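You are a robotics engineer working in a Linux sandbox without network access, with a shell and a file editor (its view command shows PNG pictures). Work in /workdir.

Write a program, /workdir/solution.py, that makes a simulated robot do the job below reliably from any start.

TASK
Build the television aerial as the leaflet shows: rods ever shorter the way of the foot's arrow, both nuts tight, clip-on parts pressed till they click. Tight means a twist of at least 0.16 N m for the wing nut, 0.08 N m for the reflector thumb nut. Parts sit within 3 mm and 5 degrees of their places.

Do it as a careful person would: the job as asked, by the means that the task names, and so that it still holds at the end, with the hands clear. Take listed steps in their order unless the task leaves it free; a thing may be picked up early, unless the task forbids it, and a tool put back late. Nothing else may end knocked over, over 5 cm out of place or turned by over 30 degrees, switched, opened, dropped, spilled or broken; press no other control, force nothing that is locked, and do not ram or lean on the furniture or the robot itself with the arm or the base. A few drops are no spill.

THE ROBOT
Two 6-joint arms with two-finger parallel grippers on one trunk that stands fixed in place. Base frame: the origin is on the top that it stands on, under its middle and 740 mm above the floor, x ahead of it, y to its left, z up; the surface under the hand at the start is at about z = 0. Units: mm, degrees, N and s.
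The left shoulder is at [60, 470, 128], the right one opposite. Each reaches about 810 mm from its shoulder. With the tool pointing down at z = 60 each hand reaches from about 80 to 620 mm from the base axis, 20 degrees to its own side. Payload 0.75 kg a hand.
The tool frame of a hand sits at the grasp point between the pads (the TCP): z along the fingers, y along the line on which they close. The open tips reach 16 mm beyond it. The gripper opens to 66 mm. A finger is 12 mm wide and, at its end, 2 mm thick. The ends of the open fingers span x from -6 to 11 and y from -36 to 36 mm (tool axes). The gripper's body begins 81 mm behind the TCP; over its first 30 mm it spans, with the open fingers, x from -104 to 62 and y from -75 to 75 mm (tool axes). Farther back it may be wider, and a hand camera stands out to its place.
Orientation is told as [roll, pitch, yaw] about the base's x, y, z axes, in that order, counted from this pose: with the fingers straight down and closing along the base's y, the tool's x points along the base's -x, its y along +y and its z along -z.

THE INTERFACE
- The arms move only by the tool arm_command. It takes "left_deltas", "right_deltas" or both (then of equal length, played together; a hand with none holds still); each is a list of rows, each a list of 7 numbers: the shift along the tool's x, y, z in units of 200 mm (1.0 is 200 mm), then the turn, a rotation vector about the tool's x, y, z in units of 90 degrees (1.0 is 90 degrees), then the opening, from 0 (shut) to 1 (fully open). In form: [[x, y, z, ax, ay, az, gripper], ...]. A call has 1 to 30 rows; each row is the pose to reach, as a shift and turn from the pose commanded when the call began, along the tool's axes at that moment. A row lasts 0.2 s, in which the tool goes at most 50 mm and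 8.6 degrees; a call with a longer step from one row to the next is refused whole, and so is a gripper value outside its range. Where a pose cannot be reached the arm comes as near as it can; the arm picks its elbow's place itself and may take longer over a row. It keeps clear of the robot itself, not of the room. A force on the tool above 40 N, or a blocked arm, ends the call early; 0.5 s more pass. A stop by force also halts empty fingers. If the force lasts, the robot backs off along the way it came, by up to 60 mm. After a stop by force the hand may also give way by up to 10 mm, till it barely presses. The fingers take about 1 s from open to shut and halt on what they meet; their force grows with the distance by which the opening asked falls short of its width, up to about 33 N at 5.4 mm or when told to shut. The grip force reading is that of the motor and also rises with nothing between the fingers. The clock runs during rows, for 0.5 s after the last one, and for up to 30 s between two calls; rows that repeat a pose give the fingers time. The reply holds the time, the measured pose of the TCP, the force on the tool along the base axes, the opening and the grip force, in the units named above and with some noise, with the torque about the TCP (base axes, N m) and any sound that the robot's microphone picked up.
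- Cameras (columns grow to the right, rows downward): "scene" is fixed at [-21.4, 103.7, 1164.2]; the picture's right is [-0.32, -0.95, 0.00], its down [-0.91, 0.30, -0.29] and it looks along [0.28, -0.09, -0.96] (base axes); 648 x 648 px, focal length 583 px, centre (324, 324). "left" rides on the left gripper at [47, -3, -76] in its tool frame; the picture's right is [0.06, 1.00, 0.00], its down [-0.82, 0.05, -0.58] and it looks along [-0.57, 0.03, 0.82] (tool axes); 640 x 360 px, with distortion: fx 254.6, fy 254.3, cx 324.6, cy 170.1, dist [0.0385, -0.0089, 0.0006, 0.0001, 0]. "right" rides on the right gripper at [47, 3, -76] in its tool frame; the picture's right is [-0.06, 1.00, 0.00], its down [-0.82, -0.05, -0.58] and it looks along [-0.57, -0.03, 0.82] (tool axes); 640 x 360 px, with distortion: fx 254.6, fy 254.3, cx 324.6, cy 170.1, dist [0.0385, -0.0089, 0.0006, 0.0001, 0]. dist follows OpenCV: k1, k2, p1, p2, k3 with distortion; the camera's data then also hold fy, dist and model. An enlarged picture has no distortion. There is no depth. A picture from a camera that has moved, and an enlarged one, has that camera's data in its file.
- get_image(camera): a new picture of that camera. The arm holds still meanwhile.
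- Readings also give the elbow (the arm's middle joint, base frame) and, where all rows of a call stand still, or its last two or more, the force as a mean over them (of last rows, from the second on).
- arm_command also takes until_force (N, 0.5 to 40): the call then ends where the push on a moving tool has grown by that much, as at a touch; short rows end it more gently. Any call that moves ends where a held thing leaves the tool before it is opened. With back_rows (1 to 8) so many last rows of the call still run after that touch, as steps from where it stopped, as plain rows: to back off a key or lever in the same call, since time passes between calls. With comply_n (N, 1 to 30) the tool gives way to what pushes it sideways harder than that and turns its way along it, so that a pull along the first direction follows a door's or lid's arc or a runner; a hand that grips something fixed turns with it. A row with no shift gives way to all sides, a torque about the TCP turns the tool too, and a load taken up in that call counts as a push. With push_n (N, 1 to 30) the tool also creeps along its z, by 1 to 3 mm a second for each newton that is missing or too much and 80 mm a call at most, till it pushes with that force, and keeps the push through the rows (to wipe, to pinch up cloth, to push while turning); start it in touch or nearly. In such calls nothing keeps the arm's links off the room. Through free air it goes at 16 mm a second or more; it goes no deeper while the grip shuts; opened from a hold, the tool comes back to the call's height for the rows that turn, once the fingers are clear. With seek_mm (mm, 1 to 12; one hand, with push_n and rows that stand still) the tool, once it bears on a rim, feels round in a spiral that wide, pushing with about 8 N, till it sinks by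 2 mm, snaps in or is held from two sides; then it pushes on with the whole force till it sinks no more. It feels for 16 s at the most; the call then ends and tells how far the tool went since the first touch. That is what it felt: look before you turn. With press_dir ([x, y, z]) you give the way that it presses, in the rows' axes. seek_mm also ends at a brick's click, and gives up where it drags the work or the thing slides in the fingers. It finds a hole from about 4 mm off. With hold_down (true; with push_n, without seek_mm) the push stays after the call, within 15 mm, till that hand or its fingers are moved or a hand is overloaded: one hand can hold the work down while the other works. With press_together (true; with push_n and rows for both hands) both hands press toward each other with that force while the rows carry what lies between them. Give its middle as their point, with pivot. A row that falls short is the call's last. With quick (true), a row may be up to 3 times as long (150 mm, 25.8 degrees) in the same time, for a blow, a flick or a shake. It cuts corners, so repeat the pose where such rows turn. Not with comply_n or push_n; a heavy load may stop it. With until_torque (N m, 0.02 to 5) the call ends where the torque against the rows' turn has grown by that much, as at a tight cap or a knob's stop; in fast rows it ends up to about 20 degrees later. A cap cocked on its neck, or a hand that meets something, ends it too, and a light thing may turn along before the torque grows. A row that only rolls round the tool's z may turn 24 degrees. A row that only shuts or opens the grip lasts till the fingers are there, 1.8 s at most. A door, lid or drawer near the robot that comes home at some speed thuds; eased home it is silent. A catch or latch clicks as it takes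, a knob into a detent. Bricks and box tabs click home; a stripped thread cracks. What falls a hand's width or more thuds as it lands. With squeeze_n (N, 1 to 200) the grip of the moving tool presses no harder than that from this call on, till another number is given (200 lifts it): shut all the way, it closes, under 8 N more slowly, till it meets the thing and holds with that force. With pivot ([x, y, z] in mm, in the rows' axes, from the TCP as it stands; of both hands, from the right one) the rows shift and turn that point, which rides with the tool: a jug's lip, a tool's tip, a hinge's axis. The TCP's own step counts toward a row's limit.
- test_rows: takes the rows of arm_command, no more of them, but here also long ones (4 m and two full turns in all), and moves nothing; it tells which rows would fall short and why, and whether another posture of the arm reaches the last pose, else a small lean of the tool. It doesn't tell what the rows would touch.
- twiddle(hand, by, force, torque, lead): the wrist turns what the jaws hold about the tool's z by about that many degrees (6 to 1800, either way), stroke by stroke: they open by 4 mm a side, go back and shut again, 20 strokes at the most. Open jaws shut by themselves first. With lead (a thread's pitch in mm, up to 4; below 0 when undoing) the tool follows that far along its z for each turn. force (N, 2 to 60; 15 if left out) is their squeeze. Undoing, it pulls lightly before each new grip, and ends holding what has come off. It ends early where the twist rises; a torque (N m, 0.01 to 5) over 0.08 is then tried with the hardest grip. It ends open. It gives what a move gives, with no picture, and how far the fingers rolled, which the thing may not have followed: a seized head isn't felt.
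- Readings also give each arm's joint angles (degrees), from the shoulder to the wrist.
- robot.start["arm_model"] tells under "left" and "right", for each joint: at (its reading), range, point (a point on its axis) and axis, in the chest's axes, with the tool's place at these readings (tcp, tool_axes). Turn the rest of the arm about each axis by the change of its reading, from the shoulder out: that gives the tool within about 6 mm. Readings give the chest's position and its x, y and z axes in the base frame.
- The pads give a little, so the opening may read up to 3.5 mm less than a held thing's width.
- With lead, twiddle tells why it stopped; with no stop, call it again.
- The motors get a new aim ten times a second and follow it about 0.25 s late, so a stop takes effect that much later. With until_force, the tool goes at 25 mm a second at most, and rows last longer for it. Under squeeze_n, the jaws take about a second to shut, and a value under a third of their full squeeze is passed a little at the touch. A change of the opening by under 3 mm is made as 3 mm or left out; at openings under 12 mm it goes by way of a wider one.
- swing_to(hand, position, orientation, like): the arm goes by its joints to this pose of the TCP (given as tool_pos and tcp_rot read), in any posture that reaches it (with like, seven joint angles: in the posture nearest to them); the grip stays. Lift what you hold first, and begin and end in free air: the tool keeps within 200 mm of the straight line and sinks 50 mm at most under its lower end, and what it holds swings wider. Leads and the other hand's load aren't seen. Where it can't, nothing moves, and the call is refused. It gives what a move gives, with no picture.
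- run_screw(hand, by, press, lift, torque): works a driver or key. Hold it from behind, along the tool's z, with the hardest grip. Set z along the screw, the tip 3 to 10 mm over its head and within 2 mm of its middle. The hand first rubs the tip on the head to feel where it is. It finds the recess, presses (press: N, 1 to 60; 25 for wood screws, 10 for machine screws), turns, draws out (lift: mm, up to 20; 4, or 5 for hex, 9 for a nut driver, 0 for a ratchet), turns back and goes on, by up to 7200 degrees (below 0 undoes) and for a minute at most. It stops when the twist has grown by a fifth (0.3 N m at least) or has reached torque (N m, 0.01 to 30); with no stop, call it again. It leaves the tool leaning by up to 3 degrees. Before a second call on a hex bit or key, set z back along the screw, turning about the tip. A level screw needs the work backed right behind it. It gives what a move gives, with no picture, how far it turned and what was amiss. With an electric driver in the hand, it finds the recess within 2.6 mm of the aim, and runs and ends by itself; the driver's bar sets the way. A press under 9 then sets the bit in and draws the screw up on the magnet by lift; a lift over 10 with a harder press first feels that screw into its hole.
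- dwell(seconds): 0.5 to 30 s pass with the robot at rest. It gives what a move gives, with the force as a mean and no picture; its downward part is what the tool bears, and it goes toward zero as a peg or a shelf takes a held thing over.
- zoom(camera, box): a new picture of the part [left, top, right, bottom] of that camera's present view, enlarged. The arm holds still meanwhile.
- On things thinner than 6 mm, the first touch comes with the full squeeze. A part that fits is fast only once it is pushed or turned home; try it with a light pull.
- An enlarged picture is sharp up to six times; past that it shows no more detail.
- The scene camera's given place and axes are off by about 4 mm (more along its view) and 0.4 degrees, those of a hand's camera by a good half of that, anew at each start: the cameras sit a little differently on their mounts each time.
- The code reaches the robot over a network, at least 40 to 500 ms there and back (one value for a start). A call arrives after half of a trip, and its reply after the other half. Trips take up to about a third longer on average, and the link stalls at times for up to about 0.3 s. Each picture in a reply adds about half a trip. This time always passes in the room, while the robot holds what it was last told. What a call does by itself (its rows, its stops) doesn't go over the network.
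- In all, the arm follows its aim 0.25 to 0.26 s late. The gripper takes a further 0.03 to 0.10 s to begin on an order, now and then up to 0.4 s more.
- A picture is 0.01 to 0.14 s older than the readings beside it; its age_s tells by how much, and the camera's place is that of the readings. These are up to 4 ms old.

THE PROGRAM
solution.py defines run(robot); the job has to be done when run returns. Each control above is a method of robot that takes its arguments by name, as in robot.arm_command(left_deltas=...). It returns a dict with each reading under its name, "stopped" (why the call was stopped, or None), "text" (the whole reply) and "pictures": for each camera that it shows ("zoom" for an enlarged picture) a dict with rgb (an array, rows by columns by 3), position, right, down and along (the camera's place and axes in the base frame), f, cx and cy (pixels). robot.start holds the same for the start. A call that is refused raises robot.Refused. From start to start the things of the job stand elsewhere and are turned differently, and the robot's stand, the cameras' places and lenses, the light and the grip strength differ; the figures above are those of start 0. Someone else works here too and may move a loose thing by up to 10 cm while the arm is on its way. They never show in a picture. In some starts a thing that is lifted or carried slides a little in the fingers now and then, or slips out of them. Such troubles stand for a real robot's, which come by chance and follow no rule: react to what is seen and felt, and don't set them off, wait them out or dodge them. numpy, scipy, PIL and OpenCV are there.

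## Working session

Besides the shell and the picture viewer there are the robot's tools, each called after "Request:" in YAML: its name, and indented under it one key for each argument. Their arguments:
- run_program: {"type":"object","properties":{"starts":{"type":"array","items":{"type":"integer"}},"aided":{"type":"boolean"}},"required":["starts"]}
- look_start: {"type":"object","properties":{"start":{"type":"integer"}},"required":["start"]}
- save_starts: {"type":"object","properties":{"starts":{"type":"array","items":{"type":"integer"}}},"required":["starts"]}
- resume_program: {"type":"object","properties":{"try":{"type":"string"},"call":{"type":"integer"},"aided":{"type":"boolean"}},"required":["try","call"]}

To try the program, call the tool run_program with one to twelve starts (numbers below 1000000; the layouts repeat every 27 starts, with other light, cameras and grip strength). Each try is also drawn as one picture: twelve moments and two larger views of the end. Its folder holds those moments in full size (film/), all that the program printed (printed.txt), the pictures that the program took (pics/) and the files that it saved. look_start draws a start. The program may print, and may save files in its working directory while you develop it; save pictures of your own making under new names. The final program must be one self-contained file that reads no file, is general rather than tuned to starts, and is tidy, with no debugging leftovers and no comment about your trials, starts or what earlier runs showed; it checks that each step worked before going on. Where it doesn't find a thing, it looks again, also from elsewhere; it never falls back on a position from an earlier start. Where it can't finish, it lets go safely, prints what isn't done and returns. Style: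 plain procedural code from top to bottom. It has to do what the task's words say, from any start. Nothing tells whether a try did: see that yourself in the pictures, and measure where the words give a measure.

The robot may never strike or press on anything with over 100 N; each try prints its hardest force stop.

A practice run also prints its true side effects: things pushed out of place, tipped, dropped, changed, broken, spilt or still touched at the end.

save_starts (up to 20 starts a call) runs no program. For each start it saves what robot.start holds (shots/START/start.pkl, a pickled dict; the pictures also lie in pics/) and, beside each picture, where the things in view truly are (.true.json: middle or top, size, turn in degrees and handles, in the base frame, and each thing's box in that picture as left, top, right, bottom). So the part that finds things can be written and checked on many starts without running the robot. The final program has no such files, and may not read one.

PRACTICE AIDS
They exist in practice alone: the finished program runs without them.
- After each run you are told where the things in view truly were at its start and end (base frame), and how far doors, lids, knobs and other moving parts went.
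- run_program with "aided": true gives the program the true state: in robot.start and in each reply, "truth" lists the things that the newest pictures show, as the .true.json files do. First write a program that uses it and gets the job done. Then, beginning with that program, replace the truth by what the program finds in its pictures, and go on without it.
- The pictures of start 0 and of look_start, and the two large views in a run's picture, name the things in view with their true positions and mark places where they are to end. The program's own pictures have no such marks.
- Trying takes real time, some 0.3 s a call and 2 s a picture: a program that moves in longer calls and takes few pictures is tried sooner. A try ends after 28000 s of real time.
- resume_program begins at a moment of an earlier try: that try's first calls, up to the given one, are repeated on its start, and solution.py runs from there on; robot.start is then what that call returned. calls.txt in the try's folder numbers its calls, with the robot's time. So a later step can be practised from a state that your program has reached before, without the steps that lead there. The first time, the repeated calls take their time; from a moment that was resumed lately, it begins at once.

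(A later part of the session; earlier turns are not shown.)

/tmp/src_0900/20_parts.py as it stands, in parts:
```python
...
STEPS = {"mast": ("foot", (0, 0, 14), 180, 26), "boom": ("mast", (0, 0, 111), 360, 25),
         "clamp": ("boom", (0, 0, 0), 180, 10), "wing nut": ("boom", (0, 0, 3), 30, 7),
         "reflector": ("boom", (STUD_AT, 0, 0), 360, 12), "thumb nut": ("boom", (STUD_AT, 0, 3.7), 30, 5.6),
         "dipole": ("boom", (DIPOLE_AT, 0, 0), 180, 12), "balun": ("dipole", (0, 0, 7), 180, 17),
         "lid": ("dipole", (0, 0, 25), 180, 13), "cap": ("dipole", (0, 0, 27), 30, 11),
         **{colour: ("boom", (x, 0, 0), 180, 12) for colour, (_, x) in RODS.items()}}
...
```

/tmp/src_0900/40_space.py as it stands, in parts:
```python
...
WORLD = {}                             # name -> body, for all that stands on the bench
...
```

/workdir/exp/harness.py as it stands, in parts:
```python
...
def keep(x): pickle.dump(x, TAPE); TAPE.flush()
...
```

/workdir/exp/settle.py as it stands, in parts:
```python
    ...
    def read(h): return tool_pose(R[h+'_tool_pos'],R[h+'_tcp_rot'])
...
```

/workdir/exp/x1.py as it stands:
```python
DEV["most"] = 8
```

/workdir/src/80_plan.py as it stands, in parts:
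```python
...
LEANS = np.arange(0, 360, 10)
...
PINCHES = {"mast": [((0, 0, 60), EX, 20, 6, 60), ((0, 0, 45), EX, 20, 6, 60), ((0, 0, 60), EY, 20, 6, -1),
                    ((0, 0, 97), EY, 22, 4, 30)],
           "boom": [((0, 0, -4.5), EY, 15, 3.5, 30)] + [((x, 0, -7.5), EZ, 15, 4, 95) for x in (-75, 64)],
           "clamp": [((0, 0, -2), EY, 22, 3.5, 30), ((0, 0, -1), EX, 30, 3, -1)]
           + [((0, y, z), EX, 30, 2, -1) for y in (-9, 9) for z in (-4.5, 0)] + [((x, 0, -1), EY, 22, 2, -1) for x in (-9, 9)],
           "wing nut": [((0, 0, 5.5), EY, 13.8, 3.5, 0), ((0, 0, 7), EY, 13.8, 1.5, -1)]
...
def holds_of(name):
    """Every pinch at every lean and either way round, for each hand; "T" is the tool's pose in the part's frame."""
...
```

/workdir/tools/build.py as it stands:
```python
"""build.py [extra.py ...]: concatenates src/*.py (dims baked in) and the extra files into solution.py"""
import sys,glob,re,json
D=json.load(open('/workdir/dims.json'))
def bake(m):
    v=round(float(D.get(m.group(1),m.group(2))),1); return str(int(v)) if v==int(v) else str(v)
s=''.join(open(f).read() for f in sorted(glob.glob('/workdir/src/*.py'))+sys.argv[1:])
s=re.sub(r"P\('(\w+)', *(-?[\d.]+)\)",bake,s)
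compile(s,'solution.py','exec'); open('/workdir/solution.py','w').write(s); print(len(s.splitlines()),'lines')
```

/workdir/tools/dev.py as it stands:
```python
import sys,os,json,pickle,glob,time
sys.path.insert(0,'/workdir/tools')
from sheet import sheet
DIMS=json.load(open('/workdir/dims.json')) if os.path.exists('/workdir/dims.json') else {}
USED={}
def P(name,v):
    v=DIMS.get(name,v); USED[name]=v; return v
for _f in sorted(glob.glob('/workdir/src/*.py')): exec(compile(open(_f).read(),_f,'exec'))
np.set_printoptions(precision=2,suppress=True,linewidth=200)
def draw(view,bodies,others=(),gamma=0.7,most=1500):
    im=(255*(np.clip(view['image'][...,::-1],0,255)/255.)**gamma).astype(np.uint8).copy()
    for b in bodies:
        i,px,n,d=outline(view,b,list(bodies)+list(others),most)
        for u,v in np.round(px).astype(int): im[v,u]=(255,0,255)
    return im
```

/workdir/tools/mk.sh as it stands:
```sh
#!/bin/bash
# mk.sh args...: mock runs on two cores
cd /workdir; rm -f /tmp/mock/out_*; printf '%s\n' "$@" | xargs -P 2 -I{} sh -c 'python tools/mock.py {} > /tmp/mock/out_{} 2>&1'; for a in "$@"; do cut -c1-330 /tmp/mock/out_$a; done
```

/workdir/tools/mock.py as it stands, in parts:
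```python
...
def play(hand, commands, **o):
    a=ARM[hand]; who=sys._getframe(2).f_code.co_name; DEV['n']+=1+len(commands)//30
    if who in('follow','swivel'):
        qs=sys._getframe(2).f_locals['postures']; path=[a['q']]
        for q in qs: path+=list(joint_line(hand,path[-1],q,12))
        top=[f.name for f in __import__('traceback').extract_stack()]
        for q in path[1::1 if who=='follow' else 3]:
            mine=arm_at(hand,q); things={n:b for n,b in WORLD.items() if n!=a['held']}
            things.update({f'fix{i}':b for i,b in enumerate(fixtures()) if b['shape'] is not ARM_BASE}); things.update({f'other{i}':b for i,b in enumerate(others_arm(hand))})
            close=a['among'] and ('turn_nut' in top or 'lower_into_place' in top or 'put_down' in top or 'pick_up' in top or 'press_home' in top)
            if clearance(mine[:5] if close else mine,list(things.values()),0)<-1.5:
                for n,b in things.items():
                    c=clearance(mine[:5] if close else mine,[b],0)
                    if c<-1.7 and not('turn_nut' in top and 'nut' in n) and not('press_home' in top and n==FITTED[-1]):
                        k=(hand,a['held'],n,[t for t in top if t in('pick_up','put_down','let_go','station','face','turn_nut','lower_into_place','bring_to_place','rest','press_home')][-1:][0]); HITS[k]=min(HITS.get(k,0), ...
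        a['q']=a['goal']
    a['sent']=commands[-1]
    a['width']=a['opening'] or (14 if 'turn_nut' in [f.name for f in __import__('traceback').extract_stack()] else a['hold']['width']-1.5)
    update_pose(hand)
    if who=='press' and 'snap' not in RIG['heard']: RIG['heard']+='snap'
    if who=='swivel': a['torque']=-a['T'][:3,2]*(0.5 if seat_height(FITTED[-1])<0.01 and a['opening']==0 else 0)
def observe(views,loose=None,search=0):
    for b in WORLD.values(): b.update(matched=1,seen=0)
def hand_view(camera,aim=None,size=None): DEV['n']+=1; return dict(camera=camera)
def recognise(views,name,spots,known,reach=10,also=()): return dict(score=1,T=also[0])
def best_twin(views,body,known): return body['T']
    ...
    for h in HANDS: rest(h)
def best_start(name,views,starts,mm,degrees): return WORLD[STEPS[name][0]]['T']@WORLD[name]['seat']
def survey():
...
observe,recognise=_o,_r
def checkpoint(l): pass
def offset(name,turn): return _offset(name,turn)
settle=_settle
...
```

```bash
cd /workdir && python - <<'E'
import re
s=open('tools/mock.py').read()
s=s.replace("""    for b in WORLD.values(): b.update(matched=1,seen=0)
""","""    for b in WORLD.values(): b.update(matched=1,seen=0,support=1)
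    return 1
""")
s=s.replace("return dict(score=1,T=also[0])","return dict(score=1,T=also[0],colour=1,shown=1,support=1)")
s=s.replace("def best_start(name,views,starts,mm,degrees): return WORLD[STEPS[name][0]]['T']@WORLD[name]['seat']","def best_start(name,views,starts,mm,degrees): WORLD[name]['T']=WORLD[STEPS[name][0]]['T']@WORLD[name]['seat']")
s=s.replace("'bring_to_place'","'watch'")
s=s.replace("def checkpoint(l): pass","def checkpoint(l): pass\ndef keep(x): pass")
open('tools/mock.py','w').write(s)
E
time tools/mk.sh 0 6 8 13
```

```text
--- 0
Traceback (most recent call last):
  File "harness", line 57, in g
    for _ in range(300):
    
  File "harness", line 12, in state
    def play(hand, commands, **o):
    
KeyError: 'T'
Traceback (most recent call last):
  File "harness", line 57, in g
    for _ in range(300):
    
  File "harness", line 12, in state
    def play(hand, commands, **o):
    
KeyError: 'T'
Traceback (most recent call last):
  File "harness", line 57, in g
    for _ in range(300):
    
  File "harness", line 12, in state
    def play(hand, commands, **o):
    
KeyError: 'T'
Traceback (most recent call last):
  File "harness", line 57, in g
    for _ in range(300):
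    
  File "harness", line 12, in state
    def play(hand, commands, **o):
    
KeyError: 'T'
[0] mast: 'T'
[0] mast: 'T'
[0] mast: 'T'
[0] mast: 'T'
given up after foot
calls 0 cpu 0 picks 0 aside [] nowhere [] explored 0 hits {}
--- 6
Traceback (most recent call last):
  File "harness", line 57, in g
    for _ in range(300):
    
  File "harness", line 12, in state
    def play(hand, commands, **o):
    
KeyError: 'T'
Traceback (most recent call last):
  File "harness", line 57, in g
    for _ in range(300):
    
  File "harness", line 12, in state
    def play(hand, commands, **o):
    
KeyError: 'T'
Traceback (most recent call last):
  File "harness", line 57, in g
    for _ in range(300):
    
  File "harness", line 12, in state
    def play(hand, commands, **o):
    
KeyError: 'T'
Traceback (most recent call last):
  File "harness", line 57, in g
    for _ in range(300):
    
  File "harness", line 12, in state
    def play(hand, commands, **o):
    
KeyError: 'T'
[0] mast: 'T'
[0] mast: 'T'
[0] mast: 'T'
[0] mast: 'T'
given up after foot
calls 0 cpu 0 picks 0 aside [] nowhere [] explored 0 hits {}
--- 8
Traceback (most recent call last):
  File "harness", line 57, in g
    for _ in range(300):
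    
  File "harness", line 12, in state
    def play(hand, commands, **o):
    
KeyError: 'T'
Traceback (most recent call last):
  File "harness", line 57, in g
    for _ in range(300):
    
  File "harness", line 12, in state
    def play(hand, commands, **o):
    
KeyError: 'T'
Traceback (most recent call last):
  File "harness", line 57, in g
    for _ in range(300):
    
  File "harness", line 12, in state
    def play(hand, commands, **o):
    
KeyError: 'T'
Traceback (most recent call last):
  File "harness", line 57, in g
    for _ in range(300):
    
  File "harness", line 12, in state
    def play(hand, commands, **o):
    
KeyError: 'T'
[0] mast: 'T'
[0] mast: 'T'
[0] mast: 'T'
[0] mast: 'T'
given up after foot
calls 0 cpu 0 picks 0 aside [] nowhere [] explored 0 hits {}
--- 13
Traceback (most recent call last):
  File "harness", line 57, in g
    for _ in range(300):
    
  File "harness", line 12, in state
    def play(hand, commands, **o):
    
KeyError: 'T'
Traceback (most recent call last):
  File "harness", line 57, in g
    for _ in range(300):
    
  File "harness", line 12, in state
    def play(hand, commands, **o):
    
KeyError: 'T'
Traceback (most recent call last):
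  File "harness", line 57, in g
    for _ in range(300):
    
  File "harness", line 12, in state
    def play(hand, commands, **o):
    
KeyError: 'T'
Traceback (most recent call last):
  File "harness", line 57, in g
    for _ in range(300):
    
  File "harness", line 12, in state
    def play(hand, commands, **o):
    
KeyError: 'T'
[0] mast: 'T'
[0] mast: 'T'
[0] mast: 'T'
[0] mast: 'T'
given up after foot
calls 0 cpu 0 picks 0 aside [] nowhere [] explored 0 hits {}
real	0m1.273s
user	0m2.011s
sys	0m0.258s
```

```bash
cd /workdir && sed -i 's/^def keep(x): pass/def keep(x): pass\nSCENE["T"]=np.eye(4)/' tools/mock.py && time tools/mk.sh 0 6 8 13 2>&1 | tail -30
```

```text
--- 0
calls 771 cpu 63 picks 20 aside ['lid'] nowhere [] explored 0 hits {}
--- 6
calls 749 cpu 62 picks 20 aside [] nowhere [] explored 0 hits {}
--- 8
calls 844 cpu 78 picks 23 aside [] nowhere [] explored 0 hits {}
--- 13
calls 780 cpu 65 picks 21 aside [] nowhere [] explored 0 hits {}
real	2m20.989s
user	4m24.318s
sys	0m3.987s
```

```bash
cd /workdir && cat tools/t_.py | head -30; cat > /tmp/a.py <<'E'
import sys; sys.argv=['x']
__name__='m'
exec(open('/workdir/tools/mock.py').read())
for name in ('wing nut','thumb nut','cap'):
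    H=[h for h in holds_of(name) if h['hand']=='left']
    n=2*len(LEANS)
    for i,p in enumerate(PINCHES[name]):
        if p[1][2]: print(name,p,[int(l) for l,h in zip(LEANS,H[i*n:i*n+len(LEANS)]) if h['clear']])
E
python /tmp/a.py
```

```text
from replay import *
run='041_start9'
load_ck(f'/workdir/runs/{run}/ck_red.pkl')
start=pickle.load(open('/workdir/shots/9/start.pkl','rb'))
pics={}
for hand,calls in (('left',(1059,1060)),('right',(1061,1062))):
    a=ARM[hand]
    T0=tool_pose(start[hand+'_tool_pos'],start[hand+'_tcp_rot']); m0=inv(T0)@camera_pose(start['pictures'][hand])
    pics[hand]=[pic_of(run,c) for c in calls]
    a['q']=posture(hand,camera_pose(pics[hand][0])@inv(m0)); a['trim']=np.eye(4); a['width']=66 if hand=='left' else 13.3; update_pose(hand)
a=ARM['right']
hold=max((h for h in holds_of('orange')[:72]),key=lambda h:(a['T']@inv(h['T']))[2,2])
e=pose(PAD)@small_pose(np.array([1.32,-0.28,-0.85,0.77,0.72,0.1]))@pose(-PAD)
a.update(held='orange',hold=hold,grip=e@inv(hold['T'])); WORLD['orange'].pop('group',None); update_pose('right')
views=[]
for hand in HANDS:
    cam=hand_camera(hand)
    views+=[dict(make_view(p,cam),blind=blind_spots(cam)) for p in pics[hand]]
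_bs=best_shift
def best_shift_(v,p,n,r):
    s=_bs(v,p,n,r); print('shift',[v is w for w in views].index(True),len(p),round(r),s); return s
import dev; dev.best_shift=best_shift_
_sp=solve_poses
def sp(m,t,f,b):
    r=_sp(m,t,f,b); R=inv(WORLD['foot']['T'])@WORLD['boom']['T']; print(b,R[:3,3],np.degrees(rotvec(R)),WORLD['foot']['T'][:3,3]); return r
dev.solve_poses=sp
print({n:b.get('group') for n,b in WORLD.items()})
observe(views,search=5)
print({n:round(b['matched'],2) for n,b in WORLD.items()})
ims=[cv2.resize(draw(v,list(WORLD.values())),(640,358)) for v in views]
wing nut ((0, 0, 7), array([0., 0., 1.]), 14, 3.3, -1) [0, 10, 170, 180, 190, 350]
wing nut ((0, 0, 7), array([0., 0., 1.]), 14, 1, -1) [0, 10, 20, 170, 180, 190, 200, 210, 350]
wing nut ((0, 0, 7), array([0., 0., 1.]), 14, -1.5, -1) [0, 10, 20, 160, 170, 180, 190, 200, 210, 340, 350]
thumb nut ((0, 0, 7), array([0., 0., 1.]), 14, 3, -1) [0, 10, 20, 30, 40, 50, 60, 70, 80, 90, 100, 110, 120, 130, 140, 150, 160, 170, 180, 190, 200, 210, 220, 230, 240, 250, 260, 270, 280, 290, 300, 310, 320, 330, 340, 350]
thumb nut ((0, 0, 7), array([0., 0., 1.]), 14, -2, -1) [0, 10, 20, 30, 40, 50, 60, 70, 80, 90, 100, 110, 120, 130, 140, 150, 160, 170, 180, 190, 200, 210, 220, 230, 240, 250, 260, 270, 280, 290, 300, 310, 320, 330, 340, 350]
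cap ((0, 0, 8.5), array([0., 0., 1.]), 17, 4, -1) [0, 10, 20, 30, 40, 50, 60, 70, 80, 90, 100, 110, 120, 130, 140, 150, 160, 170, 180, 190, 200, 210, 220, 230, 240, 250, 260, 270, 280, 290, 300, 310, 320, 330, 340, 350]
cap ((0, 0, 8.5), array([0., 0., 1.]), 17, -2, -1) [0, 10, 20, 30, 40, 50, 60, 70, 80, 90, 100, 110, 120, 130, 140, 150, 160, 170, 180, 190, 200, 210, 220, 230, 240, 250, 260, 270, 280, 290, 300, 310, 320, 330, 340, 350]
```

```bash
cd /workdir && rm -f resume.txt && cp -r src /tmp/src_0910 && python tools/build.py exp/harness.py exp/x1.py && python -c "import ast;ast.parse(open('solution.py').read())" && python -m pyflakes solution.py 2>/dev/null | head; df -h /workdir | tail -1
```

```text
2790 lines
/dev/vda        252G  6.6G   75G   9% /
```

Request:
run_program:
  starts: [3,4,5,6,8,9,10,11,12,13,15,17]

```text
start 3: the program ran to its end; ended at 3173 s after 2021 calls; force stops 0; side effects: none; picture: runs/042_start3/film.png
truly, at the start (base frame, mm): aerial boom middle [205.0, 20.0, 20.0], turned -90.0 degrees; boom clamp middle [266.0, -428.0, 9.0], turned 156.0 degrees; reflector grid middle [432.0, 458.0, 58.0], turned 72.0 degrees; balun board middle [380.0, 265.0, 24.0], turned -14.0 degrees; aerial mast middle [180.0, 304.0, 19.0], turned 167.0 degrees; wing nut middle [503.0, -283.0, 15.0], turned 176.0 degrees; red aerial rod middle [407.0, -335.0, 15.0], turned -3.0 degrees; orange aerial rod middle [385.0, -225.0, 21.0], turned -90.0 degrees; yellow aerial rod middle [385.0, -400.0, 21.0], turned -90.0 degrees; green aerial rod middle [385.0, -295.0, 21.0], turned -90.0 degrees; blue aerial rod middle [385.0, -365.0, 21.0], turned -90.0 degrees; white aerial rod middle [385.0, -260.0, 21.0], turned -90.0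 degrees; reflector thumb nut middle [219.0, -351.0, 15.0], turned -18.0 degrees; dipole loop middle [360.0, 350.0, 26.0], turned -90.0 degrees; grey dipole lid middle [271.0, 258.0, 13.0], turned -124.0 degrees; red dust cap middle [498.0, 354.0, 17.0], turned -1.0 degrees
truly, at the end (base frame, mm): aerial boom middle [365.0, 29.0, 130.0], turned -90.0 degrees; boom clamp middle [365.0, 29.0, 131.0], turned 90.0 degrees; reflector grid middle [365.0, 214.0, 171.0], turned -91.0 degrees; balun board middle [365.0, 149.0, 156.0], turned 90.0 degrees; aerial mast middle [365.0, 29.0, 83.0], turned 90.0 degrees; wing nut middle [365.0, 29.0, 145.0], turned -26.0 degrees; red aerial rod middle [365.0, 84.0, 134.0], turned 90.0 degrees; orange aerial rod middle [365.0, -15.0, 134.0], turned 90.0 degrees; yellow aerial rod middle [365.0, -55.0, 134.0], turned 90.0 degrees; green aerial rod middle [365.0, -95.0, 134.0], turned 90.0 degrees; blue aerial rod middle [365.0, -134.0, 134.0], turned 90.0 degrees; white aerial rod middle [365.0, -172.0, 134.0], turned -90.0 degrees; reflector thumb nut middle [365.0, 199.0, 143.0], turned -10.0 degrees; dipole loop middle [365.0, 149.0, 139.0], turned 90.0 degrees; grey dipole lid middle [365.0, 149.0, 155.0], turned 90.0 degrees; red dust cap middle [365.0, 149.0, 169.0], turned -161.0 degrees
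[173] clamp: the fingers do not get to the clamp
[1282] red: there is no way to take the yellow
[1893] white: the white does not lie as it did
The aerial is built.
calls 2021 cpu 354

start 4: the program ran to its end; ended at 3307 s after 1770 calls; force stops 0; side effects: none; picture: runs/042_start4/film.png
truly, at the start (base frame, mm): aerial boom middle [180.0, -2.0, 20.0], turned 119.0 degrees; boom clamp middle [123.0, -227.0, 6.0], turned -91.0 degrees; reflector grid middle [473.0, 415.0, 58.0], turned 90.0 degrees; balun board middle [520.0, 350.0, 21.0], turned -138.0 degrees; aerial mast middle [143.0, 318.0, 15.0], turned -62.0 degrees; wing nut middle [183.0, -364.0, 15.0], turned -170.0 degrees; red aerial rod middle [385.0, -330.0, 21.0], turned -90.0 degrees; orange aerial rod middle [385.0, -225.0, 21.0], turned -90.0 degrees; yellow aerial rod middle [385.0, -400.0, 21.0], turned -90.0 degrees; green aerial rod middle [385.0, -295.0, 21.0], turned -90.0 degrees; blue aerial rod middle [385.0, -365.0, 21.0], turned -90.0 degrees; white aerial rod middle [252.0, -334.0, 15.0], turned 177.0 degrees; reflector thumb nut middle [174.0, -299.0, 15.0], turned 167.0 degrees; dipole loop middle [360.0, 350.0, 26.0], turned -90.0 degrees; grey dipole lid middle [391.0, 285.0, 13.0], turned 3.0 degrees; red dust cap middle [481.0, 298.0, 17.0], turned -57.0 degrees
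truly, at the end (base frame, mm): aerial boom middle [365.0, 31.0, 130.0], turned -90.0 degrees; boom clamp middle [365.0, 31.0, 131.0], turned 90.0 degrees; reflector grid middle [364.0, 215.0, 171.0], turned -90.0 degrees; aerial mast middle [365.0, 30.0, 83.0], turned 90.0 degrees; wing nut middle [365.0, 30.0, 145.0], turned 96.0 degrees; red aerial rod middle [365.0, 86.0, 134.0], turned 90.0 degrees; orange aerial rod middle [365.0, -13.0, 134.0], turned 90.0 degrees; yellow aerial rod middle [366.0, -53.0, 134.0], turned 90.0 degrees; green aerial rod middle [366.0, -93.0, 134.0], turned 90.0 degrees; blue aerial rod middle [366.0, -132.0, 134.0], turned 90.0 degrees; white aerial rod middle [367.0, -170.0, 134.0], turned 90.0 degrees; reflector thumb nut middle [364.0, 201.0, 143.0], turned 148.0 degrees; dipole loop middle [364.0, 151.0, 139.0], turned 90.0 degrees; grey dipole lid middle [364.0, 151.0, 155.0], turned -90.0 degrees; red dust cap middle [364.0, 151.0, 169.0], turned 98.0 degrees; white lead plug middle [246.0, -493.0, 13.0], turned 0.0 degrees
[237] wing nut: the wing nut is not in the fingers
[290] wing nut: the wing nut is not in the fingers
[420] wing nut: there is no room for the fingers at the wing nut
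[452] wing nut: there is no room for the fingers at the wing nut
[489] wing nut: the wing nut is not in the fingers
[531] wing nut: the wing nut is not in the fingers
[582] wing nut: the wing nut is not in the fingers
The aerial is built.
calls 1770 cpu 338

start 5: the program ran to its end; ended at 2771 s after 1537 calls; force stops 0; side effects: none; picture: runs/042_start5/film.png
truly, at the start (base frame, mm): aerial boom middle [205.0, -80.0, 20.0], turned -90.0 degrees; boom clamp middle [81.0, -340.0, 6.0], turned 118.0 degrees; reflector grid middle [360.0, 325.0, 58.0], turned -90.0 degrees; balun board middle [408.0, 170.0, 24.0], turned -133.0 degrees; aerial mast middle [194.0, 261.0, 19.0], turned -31.0 degrees; wing nut middle [237.0, -383.0, 15.0], turned -171.0 degrees; red aerial rod middle [385.0, -430.0, 21.0], turned -90.0 degrees; orange aerial rod middle [424.0, -325.0, 15.0], turned -6.0 degrees; yellow aerial rod middle [491.0, -527.0, 12.0], turned -87.0 degrees; green aerial rod middle [385.0, -395.0, 21.0], turned -90.0 degrees; blue aerial rod middle [385.0, -465.0, 21.0], turned -90.0 degrees; white aerial rod middle [385.0, -360.0, 21.0], turned -90.0 degrees; reflector thumb nut middle [177.0, -370.0, 15.0], turned -180.0 degrees; dipole loop middle [360.0, 250.0, 26.0], turned -90.0 degrees; grey dipole lid middle [315.0, 185.0, 13.0], turned -90.0 degrees; red dust cap middle [486.0, 181.0, 17.0], turned -77.0 degrees
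truly, at the end (base frame, mm): aerial boom middle [365.0, -70.0, 130.0], turned -90.0 degrees; boom clamp middle [365.0, -70.0, 131.0], turned -91.0 degrees; reflector grid middle [367.0, 115.0, 171.0], turned -90.0 degrees; balun board middle [366.0, 50.0, 156.0], turned -91.0 degrees; aerial mast middle [365.0, -70.0, 83.0], turned 90.0 degrees; wing nut middle [365.0, -70.0, 145.0], turned 47.0 degrees; red aerial rod middle [366.0, -15.0, 134.0], turned -90.0 degrees; orange aerial rod middle [365.0, -114.0, 134.0], turned 90.0 degrees; yellow aerial rod middle [365.0, -154.0, 134.0], turned 90.0 degrees; green aerial rod middle [364.0, -194.0, 134.0], turned 89.0 degrees; blue aerial rod middle [364.0, -233.0, 134.0], turned 90.0 degrees; white aerial rod middle [364.0, -271.0, 134.0], turned 89.0 degrees; reflector thumb nut middle [366.0, 100.0, 143.0], turned 167.0 degrees; dipole loop middle [366.0, 50.0, 139.0], turned 89.0 degrees; grey dipole lid middle [366.0, 50.0, 155.0], turned -91.0 degrees; red dust cap middle [366.0, 50.0, 169.0], turned 100.0 degrees
The aerial is built.
calls 1537 cpu 262

start 6: the program ran to its end; ended at 1566 s after 913 calls; force stops 0; side effects: none; picture: runs/042_start6/film.png
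truly, at the start (base frame, mm): aerial boom middle [205.0, -80.0, 20.0], turned -90.0 degrees; boom clamp middle [260.0, -323.0, 14.0], turned 77.0 degrees; reflector grid middle [360.0, 325.0, 58.0], turned -90.0 degrees; balun board middle [405.0, 168.0, 24.0], turned -127.0 degrees; aerial mast middle [132.0, 197.0, 16.0], turned 74.0 degrees; wing nut middle [175.0, -372.0, 15.0], turned -128.0 degrees; red aerial rod middle [255.0, -463.0, 15.0], turned 172.0 degrees; orange aerial rod middle [385.0, -325.0, 21.0], turned -90.0 degrees; yellow aerial rod middle [385.0, -500.0, 21.0], turned -90.0 degrees; green aerial rod middle [385.0, -395.0, 21.0], turned -90.0 degrees; blue aerial rod middle [385.0, -465.0, 21.0], turned -90.0 degrees; white aerial rod middle [385.0, -360.0, 21.0], turned -90.0 degrees; reflector thumb nut middle [217.0, -384.0, 15.0], turned -148.0 degrees; dipole loop middle [360.0, 250.0, 26.0], turned -90.0 degrees; grey dipole lid middle [281.0, 144.0, 13.0], turned 78.0 degrees; red dust cap middle [519.0, 270.0, 9.0], turned -18.0 degrees
truly, at the end (base frame, mm): aerial boom middle [365.0, -70.0, 130.0], turned -89.0 degrees; boom clamp middle [365.0, -70.0, 131.0], turned -89.0 degrees; reflector grid middle [360.0, 325.0, 58.0], turned -90.0 degrees; balun board middle [405.0, 168.0, 24.0], turned -127.0 degrees; aerial mast middle [365.0, -70.0, 83.0], turned 91.0 degrees; wing nut middle [134.0, -367.0, 9.0], turned -153.0 degrees; red aerial rod middle [255.0, -463.0, 15.0], turned 172.0 degrees; orange aerial rod middle [385.0, -325.0, 21.0], turned -90.0 degrees; yellow aerial rod middle [385.0, -500.0, 21.0], turned -90.0 degrees; green aerial rod middle [385.0, -395.0, 21.0], turned -90.0 degrees; blue aerial rod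 middle [385.0, -465.0, 21.0], turned -90.0 degrees; white aerial rod middle [385.0, -360.0, 21.0], turned -90.0 degrees; reflector thumb nut middle [217.0, -384.0, 15.0], turned -148.0 degrees; dipole loop middle [360.0, 250.0, 26.0], turned -90.0 degrees; grey dipole lid middle [281.0, 144.0, 13.0], turned 78.0 degrees; red dust cap middle [519.0, 270.0, 9.0], turned -18.0 degrees
[235] wing nut: the wing nut is not in the fingers
[532] wing nut: the wing nut is not to be found
[803] wing nut: the wing nut is not to be found
[824] wing nut: there is no way to take the wing nut
[846] wing nut: there is no way to take the wing nut
[868] wing nut: there is no way to take the wing nut
[888] wing nut: there is no way to take the wing nut
[911] wing nut: there is no way to take the wing nut
Not done: wing nut, reflector, thumb nut, dipole, balun, lid, cap, red, orange, yellow, green, blue, white
calls 913 cpu 239

start 8: the program ran to its end; ended at 2477 s after 1499 calls; force stops 0; side effects: none; picture: runs/042_start8/film.png
truly, at the start (base frame, mm): aerial boom middle [242.0, 92.0, 20.0], turned 88.0 degrees; boom clamp middle [229.0, -194.0, 14.0], turned -153.0 degrees; reflector grid middle [317.0, 434.0, 58.0], turned 101.0 degrees; balun board middle [370.0, 278.0, 24.0], turned -170.0 degrees; aerial mast middle [151.0, 304.0, 16.0], turned 22.0 degrees; wing nut middle [237.0, -303.0, 15.0], turned -63.0 degrees; red aerial rod middle [385.0, -330.0, 21.0], turned -90.0 degrees; orange aerial rod middle [385.0, -225.0, 21.0], turned -90.0 degrees; yellow aerial rod middle [353.0, -405.0, 15.0], turned -106.0 degrees; green aerial rod middle [385.0, -295.0, 21.0], turned -90.0 degrees; blue aerial rod middle [163.0, -257.0, 13.0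], turned -173.0 degrees; white aerial rod middle [385.0, -260.0, 21.0], turned -90.0 degrees; reflector thumb nut middle [198.0, -460.0, 7.0], turned 179.0 degrees; dipole loop middle [360.0, 350.0, 26.0], turned -90.0 degrees; grey dipole lid middle [315.0, 285.0, 13.0], turned -90.0 degrees; aerial foot middle [365.0, 30.0, 28.0], turned -90.0 degrees
truly, at the end (base frame, mm): aerial boom middle [365.0, 31.0, 130.0], turned -89.0 degrees; boom clamp middle [364.0, 30.0, 131.0], turned -89.0 degrees; reflector grid middle [360.0, 215.0, 171.0], turned -89.0 degrees; balun board middle [361.0, 151.0, 156.0], turned -88.0 degrees; aerial mast middle [365.0, 31.0, 83.0], turned 92.0 degrees; wing nut middle [365.0, 31.0, 145.0], turned -163.0 degrees; red aerial rod middle [363.0, 86.0, 134.0], turned 91.0 degrees; orange aerial rod middle [366.0, -13.0, 134.0], turned 90.0 degrees; yellow aerial rod middle [367.0, -53.0, 134.0], turned -89.0 degrees; green aerial rod middle [367.0, -93.0, 134.0], turned 91.0 degrees; blue aerial rod middle [368.0, -132.0, 134.0], turned 92.0 degrees; white aerial rod middle [369.0, -170.0, 134.0], turned 91.0 degrees; reflector thumb nut middle [360.0, 201.0, 143.0], turned -158.0 degrees; dipole loop middle [362.0, 151.0, 139.0], turned 92.0 degrees; grey dipole lid middle [362.0, 151.0, 155.0], turned 92.0 degrees; red dust cap middle [362.0, 151.0, 169.0], turned -116.0 degrees
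The aerial is built.
calls 1499 cpu 232

start 9: the program ran to its end; ended at 2796 s after 1586 calls; force stops 0; side effects: none; picture: runs/042_start9/film.png
truly, at the start (base frame, mm): aerial boom middle [205.0, -80.0, 20.0], turned -90.0 degrees; boom clamp middle [193.0, -529.0, 9.0], turned -35.0 degrees; reflector grid middle [360.0, 325.0, 58.0], turned -90.0 degrees; balun board middle [523.0, 182.0, 21.0], turned -139.0 degrees; aerial mast middle [205.0, 271.0, 19.0], turned -65.0 degrees; wing nut middle [256.0, -374.0, 15.0], turned 146.0 degrees; red aerial rod middle [385.0, -430.0, 21.0], turned -90.0 degrees; orange aerial rod middle [385.0, -325.0, 21.0], turned -90.0 degrees; yellow aerial rod middle [429.0, -536.0, 13.0], turned -97.0 degrees; green aerial rod middle [385.0, -395.0, 21.0], turned -90.0 degrees; blue aerial rod middle [385.0, -465.0, 21.0], turned -90.0 degrees; white aerial rod middle [385.0, -360.0, 21.0], turned -90.0 degrees; reflector thumb nut middle [508.0, -378.0, 15.0], turned -70.0 degrees; dipole loop middle [360.0, 250.0, 26.0], turned -90.0 degrees; grey dipole lid middle [315.0, 185.0, 13.0], turned -90.0 degrees; red dust cap middle [319.0, 396.0, 7.0], turned -180.0 degrees
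truly, at the end (base frame, mm): aerial boom middle [366.0, -70.0, 130.0], turned -90.0 degrees; boom clamp middle [365.0, -70.0, 131.0], turned 90.0 degrees; reflector grid middle [365.0, 115.0, 171.0], turned -90.0 degrees; balun board middle [365.0, 50.0, 156.0], turned -90.0 degrees; aerial mast middle [365.0, -70.0, 83.0], turned 90.0 degrees; wing nut middle [365.0, -70.0, 145.0], turned 118.0 degrees; red aerial rod middle [365.0, -15.0, 134.0], turned 90.0 degrees; orange aerial rod middle [366.0, -114.0, 134.0], turned 90.0 degrees; yellow aerial rod middle [366.0, -154.0, 134.0], turned 90.0 degrees; green aerial rod middle [366.0, -194.0, 134.0], turned 90.0 degrees; blue aerial rod middle [366.0, -233.0, 134.0], turned 90.0 degrees; white aerial rod middle [366.0, -271.0, 134.0], turned 90.0 degrees; reflector thumb nut middle [365.0, 101.0, 143.0], turned 61.0 degrees; dipole loop middle [365.0, 50.0, 139.0], turned 90.0 degrees; grey dipole lid middle [365.0, 51.0, 155.0], turned -90.0 degrees; red dust cap middle [365.0, 51.0, 169.0], turned 38.0 degrees
[983] cap: the cap is not in the fingers
[1126] red: the right arm has no free way
The aerial is built.
calls 1586 cpu 280

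start 10: the program ran to its end; ended at 3010 s after 2512 calls; force stops 0; side effects: none; picture: runs/042_start10/film.png
truly, at the start (base frame, mm): aerial boom middle [137.0, -128.0, 17.0], turned -77.0 degrees; boom clamp middle [231.0, -434.0, 6.0], turned -174.0 degrees; reflector grid middle [315.0, 464.0, 58.0], turned -78.0 degrees; balun board middle [271.0, 244.0, 24.0], turned -167.0 degrees; aerial mast middle [174.0, 341.0, 18.0], turned -33.0 degrees; wing nut middle [251.0, -342.0, 15.0], turned -180.0 degrees; red aerial rod middle [385.0, -330.0, 21.0], turned -90.0 degrees; orange aerial rod middle [385.0, -225.0, 21.0], turned -90.0 degrees; yellow aerial rod middle [385.0, -400.0, 21.0], turned -90.0 degrees; green aerial rod middle [385.0, -295.0, 21.0], turned -90.0 degrees; blue aerial rod middle [385.0, -365.0, 21.0], turned -90.0 degrees; white aerial rod middle [385.0, -260.0, 21.0], turned -90.0 degrees; reflector thumb nut middle [232.0, -376.0, 15.0], turned -155.0 degrees; dipole loop middle [360.0, 350.0, 26.0], turned -90.0 degrees; grey dipole lid middle [335.0, 272.0, 13.0], turned -75.0 degrees; white lead plug middle [434.0, -493.0, 13.0], turned 179.0 degrees
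truly, at the end (base frame, mm): aerial boom middle [365.0, 30.0, 130.0], turned -91.0 degrees; boom clamp middle [365.0, 31.0, 131.0], turned 89.0 degrees; reflector grid middle [368.0, 214.0, 171.0], turned -91.0 degrees; balun board middle [367.0, 150.0, 156.0], turned -91.0 degrees; aerial mast middle [365.0, 30.0, 83.0], turned 90.0 degrees; wing nut middle [365.0, 30.0, 145.0], turned -1.0 degrees; red aerial rod middle [366.0, 85.0, 134.0], turned -91.0 degrees; orange aerial rod middle [365.0, -14.0, 134.0], turned 89.0 degrees; yellow aerial rod middle [364.0, -54.0, 134.0], turned 89.0 degrees; green aerial rod middle [364.0, -94.0, 134.0], turned 89.0 degrees; blue aerial rod middle [363.0, -133.0, 134.0], turned 89.0 degrees; white aerial rod middle [363.0, -171.0, 134.0], turned 90.0 degrees; reflector thumb nut middle [367.0, 200.0, 143.0], turned -146.0 degrees; dipole loop middle [367.0, 150.0, 139.0], turned 89.0 degrees; grey dipole lid middle [367.0, 150.0, 155.0], turned 90.0 degrees; red dust cap middle [367.0, 150.0, 169.0], turned 28.0 degrees
[469] wing nut: the wing nut does not sit in its place
[661] wing nut: the wing nut is not in the fingers
[700] wing nut: the wing nut is not in the fingers
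[846] wing nut: the wing nut is not in the fingers
[1002] wing nut: the wing nut is not in the fingers
[1366] wing nut: there is no room for the fingers at the wing nut
The aerial is built.
calls 2512 cpu 421

start 11: the program ran to its end; ended at 2684 s after 1514 calls; force stops 0; side effects: none; picture: runs/042_start11/film.png
truly, at the start (base frame, mm): aerial boom middle [132.0, -210.0, 17.0], turned -80.0 degrees; reflector grid middle [360.0, 225.0, 58.0], turned -90.0 degrees; balun board middle [474.0, 65.0, 24.0], turned 38.0 degrees; aerial mast middle [182.0, 143.0, 19.0], turned 141.0 degrees; wing nut middle [213.0, -593.0, 15.0], turned 101.0 degrees; red aerial rod middle [385.0, -530.0, 21.0], turned -90.0 degrees; orange aerial rod middle [385.0, -425.0, 21.0], turned -90.0 degrees; yellow aerial rod middle [385.0, -600.0, 21.0], turned -90.0 degrees; green aerial rod middle [385.0, -495.0, 21.0], turned -90.0 degrees; blue aerial rod middle [385.0, -565.0, 21.0], turned -90.0 degrees; white aerial rod middle [249.0, -459.0, 15.0], turned 81.0 degrees; reflector thumb nut middle [285.0, -561.0, 15.0], turned 141.0 degrees; dipole loop middle [360.0, 150.0, 26.0], turned -90.0 degrees; grey dipole lid middle [274.0, 59.0, 13.0], turned -50.0 degrees; red dust cap middle [452.0, 296.0, 7.0], turned 179.0 degrees; yellow cloth middle [320.0, 434.0, 20.0], its own corners [[227.0, 503.0, 1.0], [262.0, 402.0, 1.0], [383.0, 339.0, 1.0], [313.0, 520.0, 18.0]], 22% lying open
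truly, at the end (base frame, mm): aerial boom middle [365.0, -170.0, 130.0], turned -91.0 degrees; boom clamp middle [365.0, -171.0, 131.0], turned 89.0 degrees; reflector grid middle [367.0, 15.0, 171.0], turned -91.0 degrees; balun board middle [366.0, -50.0, 156.0], turned -91.0 degrees; aerial mast middle [365.0, -170.0, 83.0], turned 90.0 degrees; wing nut middle [365.0, -170.0, 145.0], turned 88.0 degrees; red aerial rod middle [366.0, -115.0, 134.0], turned 90.0 degrees; orange aerial rod middle [364.0, -214.0, 134.0], turned -90.0 degrees; yellow aerial rod middle [364.0, -254.0, 134.0], turned 89.0 degrees; green aerial rod middle [364.0, -294.0, 134.0], turned 89.0 degrees; blue aerial rod middle [363.0, -333.0, 134.0], turned 89.0 degrees; white aerial rod middle [363.0, -371.0, 134.0], turned -91.0 degrees; reflector thumb nut middle [367.0, 0.0, 143.0], turned 29.0 degrees; dipole loop middle [366.0, -50.0, 139.0], turned 89.0 degrees; grey dipole lid middle [366.0, -50.0, 155.0], turned 89.0 degrees; red dust cap middle [366.0, -50.0, 169.0], turned 167.0 degrees
[1170] orange: there is no way to take the orange
The aerial is built.
calls 1514 cpu 266

start 12: the program ran to its end; ended at 2488 s after 1493 calls; force stops 0; side effects: none; picture: runs/042_start12/film.png
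truly, at the start (base frame, mm): aerial boom middle [205.0, 20.0, 20.0], turned -90.0 degrees; boom clamp middle [246.0, -429.0, 11.0], turned 58.0 degrees; reflector grid middle [360.0, 425.0, 58.0], turned -90.0 degrees; balun board middle [412.0, 265.0, 24.0], turned -68.0 degrees; aerial mast middle [121.0, 264.0, 14.0], turned -73.0 degrees; wing nut middle [259.0, -257.0, 15.0], turned -115.0 degrees; red aerial rod middle [385.0, -330.0, 21.0], turned -90.0 degrees; orange aerial rod middle [385.0, -225.0, 21.0], turned -90.0 degrees; yellow aerial rod middle [385.0, -400.0, 21.0], turned -90.0 degrees; green aerial rod middle [385.0, -295.0, 21.0], turned -90.0 degrees; blue aerial rod middle [385.0, -365.0, 21.0], turned -90.0 degrees; white aerial rod middle [385.0, -260.0, 21.0], turned -90.0 degrees; reflector thumb nut middle [181.0, -333.0, 15.0], turned 126.0 degrees; dipole loop middle [360.0, 350.0, 26.0], turned -90.0 degrees; grey dipole lid middle [334.0, 259.0, 13.0], turned -176.0 degrees; red dust cap middle [526.0, 329.0, 7.0], turned 86.0 degrees
truly, at the end (base frame, mm): aerial boom middle [367.0, 29.0, 130.0], turned -91.0 degrees; boom clamp middle [367.0, 29.0, 131.0], turned -92.0 degrees; reflector grid middle [369.0, 214.0, 171.0], turned -91.0 degrees; balun board middle [368.0, 149.0, 156.0], turned -91.0 degrees; aerial mast middle [367.0, 29.0, 83.0], turned 90.0 degrees; wing nut middle [367.0, 29.0, 145.0], turned 130.0 degrees; red aerial rod middle [367.0, 84.0, 134.0], turned 89.0 degrees; orange aerial rod middle [366.0, -15.0, 134.0], turned 89.0 degrees; yellow aerial rod middle [366.0, -55.0, 134.0], turned 89.0 degrees; green aerial rod middle [366.0, -95.0, 134.0], turned 89.0 degrees; blue aerial rod middle [365.0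, -134.0, 134.0], turned 90.0 degrees; white aerial rod middle [365.0, -172.0, 134.0], turned 89.0 degrees; reflector thumb nut middle [368.0, 199.0, 143.0], turned -151.0 degrees; dipole loop middle [368.0, 149.0, 139.0], turned 89.0 degrees; grey dipole lid middle [368.0, 149.0, 155.0], turned -91.0 degrees; red dust cap middle [368.0, 149.0, 169.0], turned 75.0 degrees
[866] dipole: the left arm was stopped: stopped in row 9 (left hand): the held thing left the tool; the commanded pose is now the measured one
[1336] green: the green does not lie as it did
The aerial is built.
calls 1493 cpu 280

start 13: the program ran to its end; ended at 1064 s after 691 calls; force stops 0; side effects: none; picture: runs/042_start13/film.png
truly, at the start (base frame, mm): aerial boom middle [218.0, 17.0, 20.0], turned -96.0 degrees; boom clamp middle [163.0, -235.0, 9.0], turned 81.0 degrees; reflector grid middle [360.0, 425.0, 58.0], turned -90.0 degrees; balun board middle [445.0, 491.0, 21.0], turned 178.0 degrees; aerial mast middle [139.0, 282.0, 15.0], turned 27.0 degrees; wing nut middle [193.0, -387.0, 15.0], turned 25.0 degrees; red aerial rod middle [191.0, -283.0, 15.0], turned 83.0 degrees; orange aerial rod middle [385.0, -225.0, 21.0], turned -90.0 degrees; yellow aerial rod middle [385.0, -400.0, 21.0], turned -90.0 degrees; green aerial rod middle [385.0, -295.0, 21.0], turned -90.0 degrees; blue aerial rod middle [472.0, -340.0, 15.0], turned -96.0 degrees; white aerial rod middle [385.0, -260.0, 21.0], turned -90.0 degrees; reflector thumb nut middle [264.0, -337.0, 15.0], turned -90.0 degrees; dipole loop middle [360.0, 350.0, 26.0], turned -90.0 degrees; grey dipole lid middle [380.0, 267.0, 13.0], turned 160.0 degrees; red dust cap middle [491.0,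 270.0, 17.0], turned 70.0 degrees
truly, at the end (base frame, mm): aerial boom middle [365.0, 31.0, 130.0], turned -90.0 degrees; boom clamp middle [365.0, 30.0, 131.0], turned -89.0 degrees; reflector grid middle [360.0, 425.0, 58.0], turned -90.0 degrees; balun board middle [445.0, 491.0, 21.0], turned 178.0 degrees; aerial mast middle [365.0, 30.0, 83.0], turned 90.0 degrees; wing nut middle [205.0, -4.0, 15.0], turned -2.0 degrees; red aerial rod middle [191.0, -283.0, 15.0], turned 83.0 degrees; orange aerial rod middle [385.0, -225.0, 21.0], turned -90.0 degrees; yellow aerial rod middle [385.0, -400.0, 21.0], turned -90.0 degrees; green aerial rod middle [385.0, -295.0, 21.0], turned -90.0 degrees; blue aerial rod middle [472.0, -340.0, 15.0], turned -96.0 degrees; white aerial rod middle [385.0, -260.0, 21.0], turned -90.0 degrees; reflector thumb nut middle [264.0, -337.0, 15.0], turned -90.0 degrees; dipole loop middle [360.0, 350.0, 26.0], turned -90.0 degrees; grey dipole lid middle [380.0, 267.0, 13.0], turned 160.0 degrees; red dust cap middle [491.0, 270.0, 17.0], turned 70.0 degrees
[327] wing nut: the wing nut is not in the fingers
[369] wing nut: the wing nut is not in the fingers
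[409] wing nut: the wing nut is not in the fingers
[449] wing nut: the wing nut is not in the fingers
[491] wing nut: the wing nut is not in the fingers
[529] wing nut: the wing nut is not in the fingers
[567] wing nut: the wing nut is not in the fingers
[686] wing nut: the wing nut is not in the fingers
Not done: wing nut, reflector, thumb nut, dipole, balun, lid, cap, red, orange, yellow, green, blue, white
calls 691 cpu 127

start 15: the program ran to its end; ended at 3068 s after 1469 calls; force stops 0; side effects: none; picture: runs/042_start15/film.png
truly, at the start (base frame, mm): aerial boom middle [197.0, 209.0, 20.0], turned -176.0 degrees; boom clamp middle [60.0, -183.0, 6.0], turned -47.0 degrees; reflector grid middle [360.0, 425.0, 58.0], turned -90.0 degrees; balun board middle [400.0, 285.0, 24.0], turned -90.0 degrees; aerial mast middle [206.0, 335.0, 19.0], turned 113.0 degrees; wing nut middle [199.0, -252.0, 15.0], turned -34.0 degrees; red aerial rod middle [385.0, -330.0, 21.0], turned -90.0 degrees; orange aerial rod middle [385.0, -225.0, 21.0], turned -90.0 degrees; yellow aerial rod middle [385.0, -400.0, 21.0], turned -90.0 degrees; green aerial rod middle [385.0, -295.0, 21.0], turned -90.0 degrees; blue aerial rod middle [385.0, -365.0, 21.0], turned -90.0 degrees; white aerial rod middle [385.0, -260.0, 21.0], turned -90.0 degrees; reflector thumb nut middle [173.0, -388.0, 15.0], turned -164.0 degrees; dipole loop middle [360.0, 350.0, 26.0], turned -90.0 degrees; grey dipole lid middle [315.0, 285.0, 13.0], turned -90.0 degrees; red dust cap middle [521.0, 393.0, 7.0], turned -90.0 degrees
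truly, at the end (base frame, mm): aerial boom middle [365.0, 30.0, 130.0], turned -90.0 degrees; boom clamp middle [365.0, 30.0, 131.0], turned -90.0 degrees; reflector grid middle [364.0, 215.0, 171.0], turned -90.0 degrees; balun board middle [364.0, 150.0, 156.0], turned 90.0 degrees; aerial mast middle [365.0, 30.0, 83.0], turned 90.0 degrees; wing nut middle [365.0, 30.0, 145.0], turned 117.0 degrees; red aerial rod middle [365.0, 85.0, 134.0], turned 90.0 degrees; orange aerial rod middle [365.0, -14.0, 134.0], turned 90.0 degrees; yellow aerial rod middle [365.0, -54.0, 134.0], turned 90.0 degrees; green aerial rod middle [365.0, -94.0, 134.0], turned 90.0 degrees; blue aerial rod middle [365.0, -133.0, 134.0], turned 90.0 degrees; white aerial rod middle [365.0, -171.0, 134.0], turned 89.0 degrees; reflector thumb nut middle [364.0, 200.0, 143.0], turned 122.0 degrees; dipole loop middle [364.0, 150.0, 139.0], turned 90.0 degrees; grey dipole lid middle [364.0, 150.0, 155.0], turned 90.0 degrees; red dust cap middle [364.0, 150.0, 169.0], turned 100.0 degrees
[187] boom: the left arm has no free way
[1402] white: the white does not lie as it did
The aerial is built.
calls 1469 cpu 279

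start 17: the program ran to its end; ended at 3383 s after 2517 calls; force stops 0; side effects: none; picture: runs/042_start17/film.png
truly, at the start (base frame, mm): aerial boom middle [205.0, 20.0, 20.0], turned -90.0 degrees; boom clamp middle [91.0, -182.0, 6.0], turned -123.0 degrees; reflector grid middle [405.0, 448.0, 58.0], turned 100.0 degrees; balun board middle [428.0, 291.0, 24.0], turned -37.0 degrees; aerial mast middle [177.0, 280.0, 18.0], turned -134.0 degrees; wing nut middle [180.0, -366.0, 15.0], turned -53.0 degrees; red aerial rod middle [385.0, -330.0, 21.0], turned -90.0 degrees; orange aerial rod middle [385.0, -225.0, 21.0], turned -90.0 degrees; yellow aerial rod middle [385.0, -400.0, 21.0], turned -90.0 degrees; green aerial rod middle [385.0, -295.0, 21.0], turned -90.0 degrees; blue aerial rod middle [385.0, -365.0, 21.0], turned -90.0 degrees; white aerial rod middle [385.0, -260.0, 21.0], turned -90.0 degrees; reflector thumb nut middle [217.0, -246.0, 15.0], turned 59.0 degrees; dipole loop middle [360.0, 350.0, 26.0], turned -90.0 degrees; grey dipole lid middle [315.0, 285.0, 13.0], turned -90.0 degrees; red dust cap middle [478.0, 274.0, 17.0], turned -76.0 degrees
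truly, at the end (base frame, mm): aerial boom middle [365.0, 30.0, 130.0], turned -90.0 degrees; boom clamp middle [365.0, 30.0, 131.0], turned 90.0 degrees; reflector grid middle [364.0, 214.0, 171.0], turned -90.0 degrees; balun board middle [365.0, 150.0, 156.0], turned -90.0 degrees; aerial mast middle [365.0, 30.0, 83.0], turned 90.0 degrees; wing nut middle [365.0, 30.0, 145.0], turned 33.0 degrees; red aerial rod middle [365.0, 85.0, 134.0], turned 90.0 degrees; orange aerial rod middle [365.0, -14.0, 134.0], turned 90.0 degrees; yellow aerial rod middle [366.0, -54.0, 134.0], turned 90.0 degrees; green aerial rod middle [366.0, -94.0, 134.0], turned 90.0 degrees; blue aerial rod middle [366.0, -133.0, 134.0], turned 91.0 degrees; white aerial rod middle [366.0, -171.0, 134.0], turned 90.0 degrees; reflector thumb nut middle [364.0, 200.0, 143.0], turned 108.0 degrees; dipole loop middle [365.0, 150.0, 139.0], turned 90.0 degrees; grey dipole lid middle [365.0, 150.0, 155.0], turned -90.0 degrees; red dust cap middle [365.0, 150.0, 169.0], turned 28.0 degrees
[255] wing nut: there is no room for the fingers at the wing nut
[568] wing nut: the right arm has not arrived
[637] wing nut: the wing nut is not in the fingers
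[691] wing nut: the right arm was stopped: stopped in row 2 (right hand): the held thing left the tool; the commanded pose is now the measured one
[730] wing nut: the wing nut is not in the fingers
[775] wing nut: the left arm was stopped: stopped in row 6 (left hand): the held thing left the tool; the commanded pose is now the measured one
[1449] wing nut: the wing nut is not in the fingers
The aerial is built.
calls 2517 cpu 395
```

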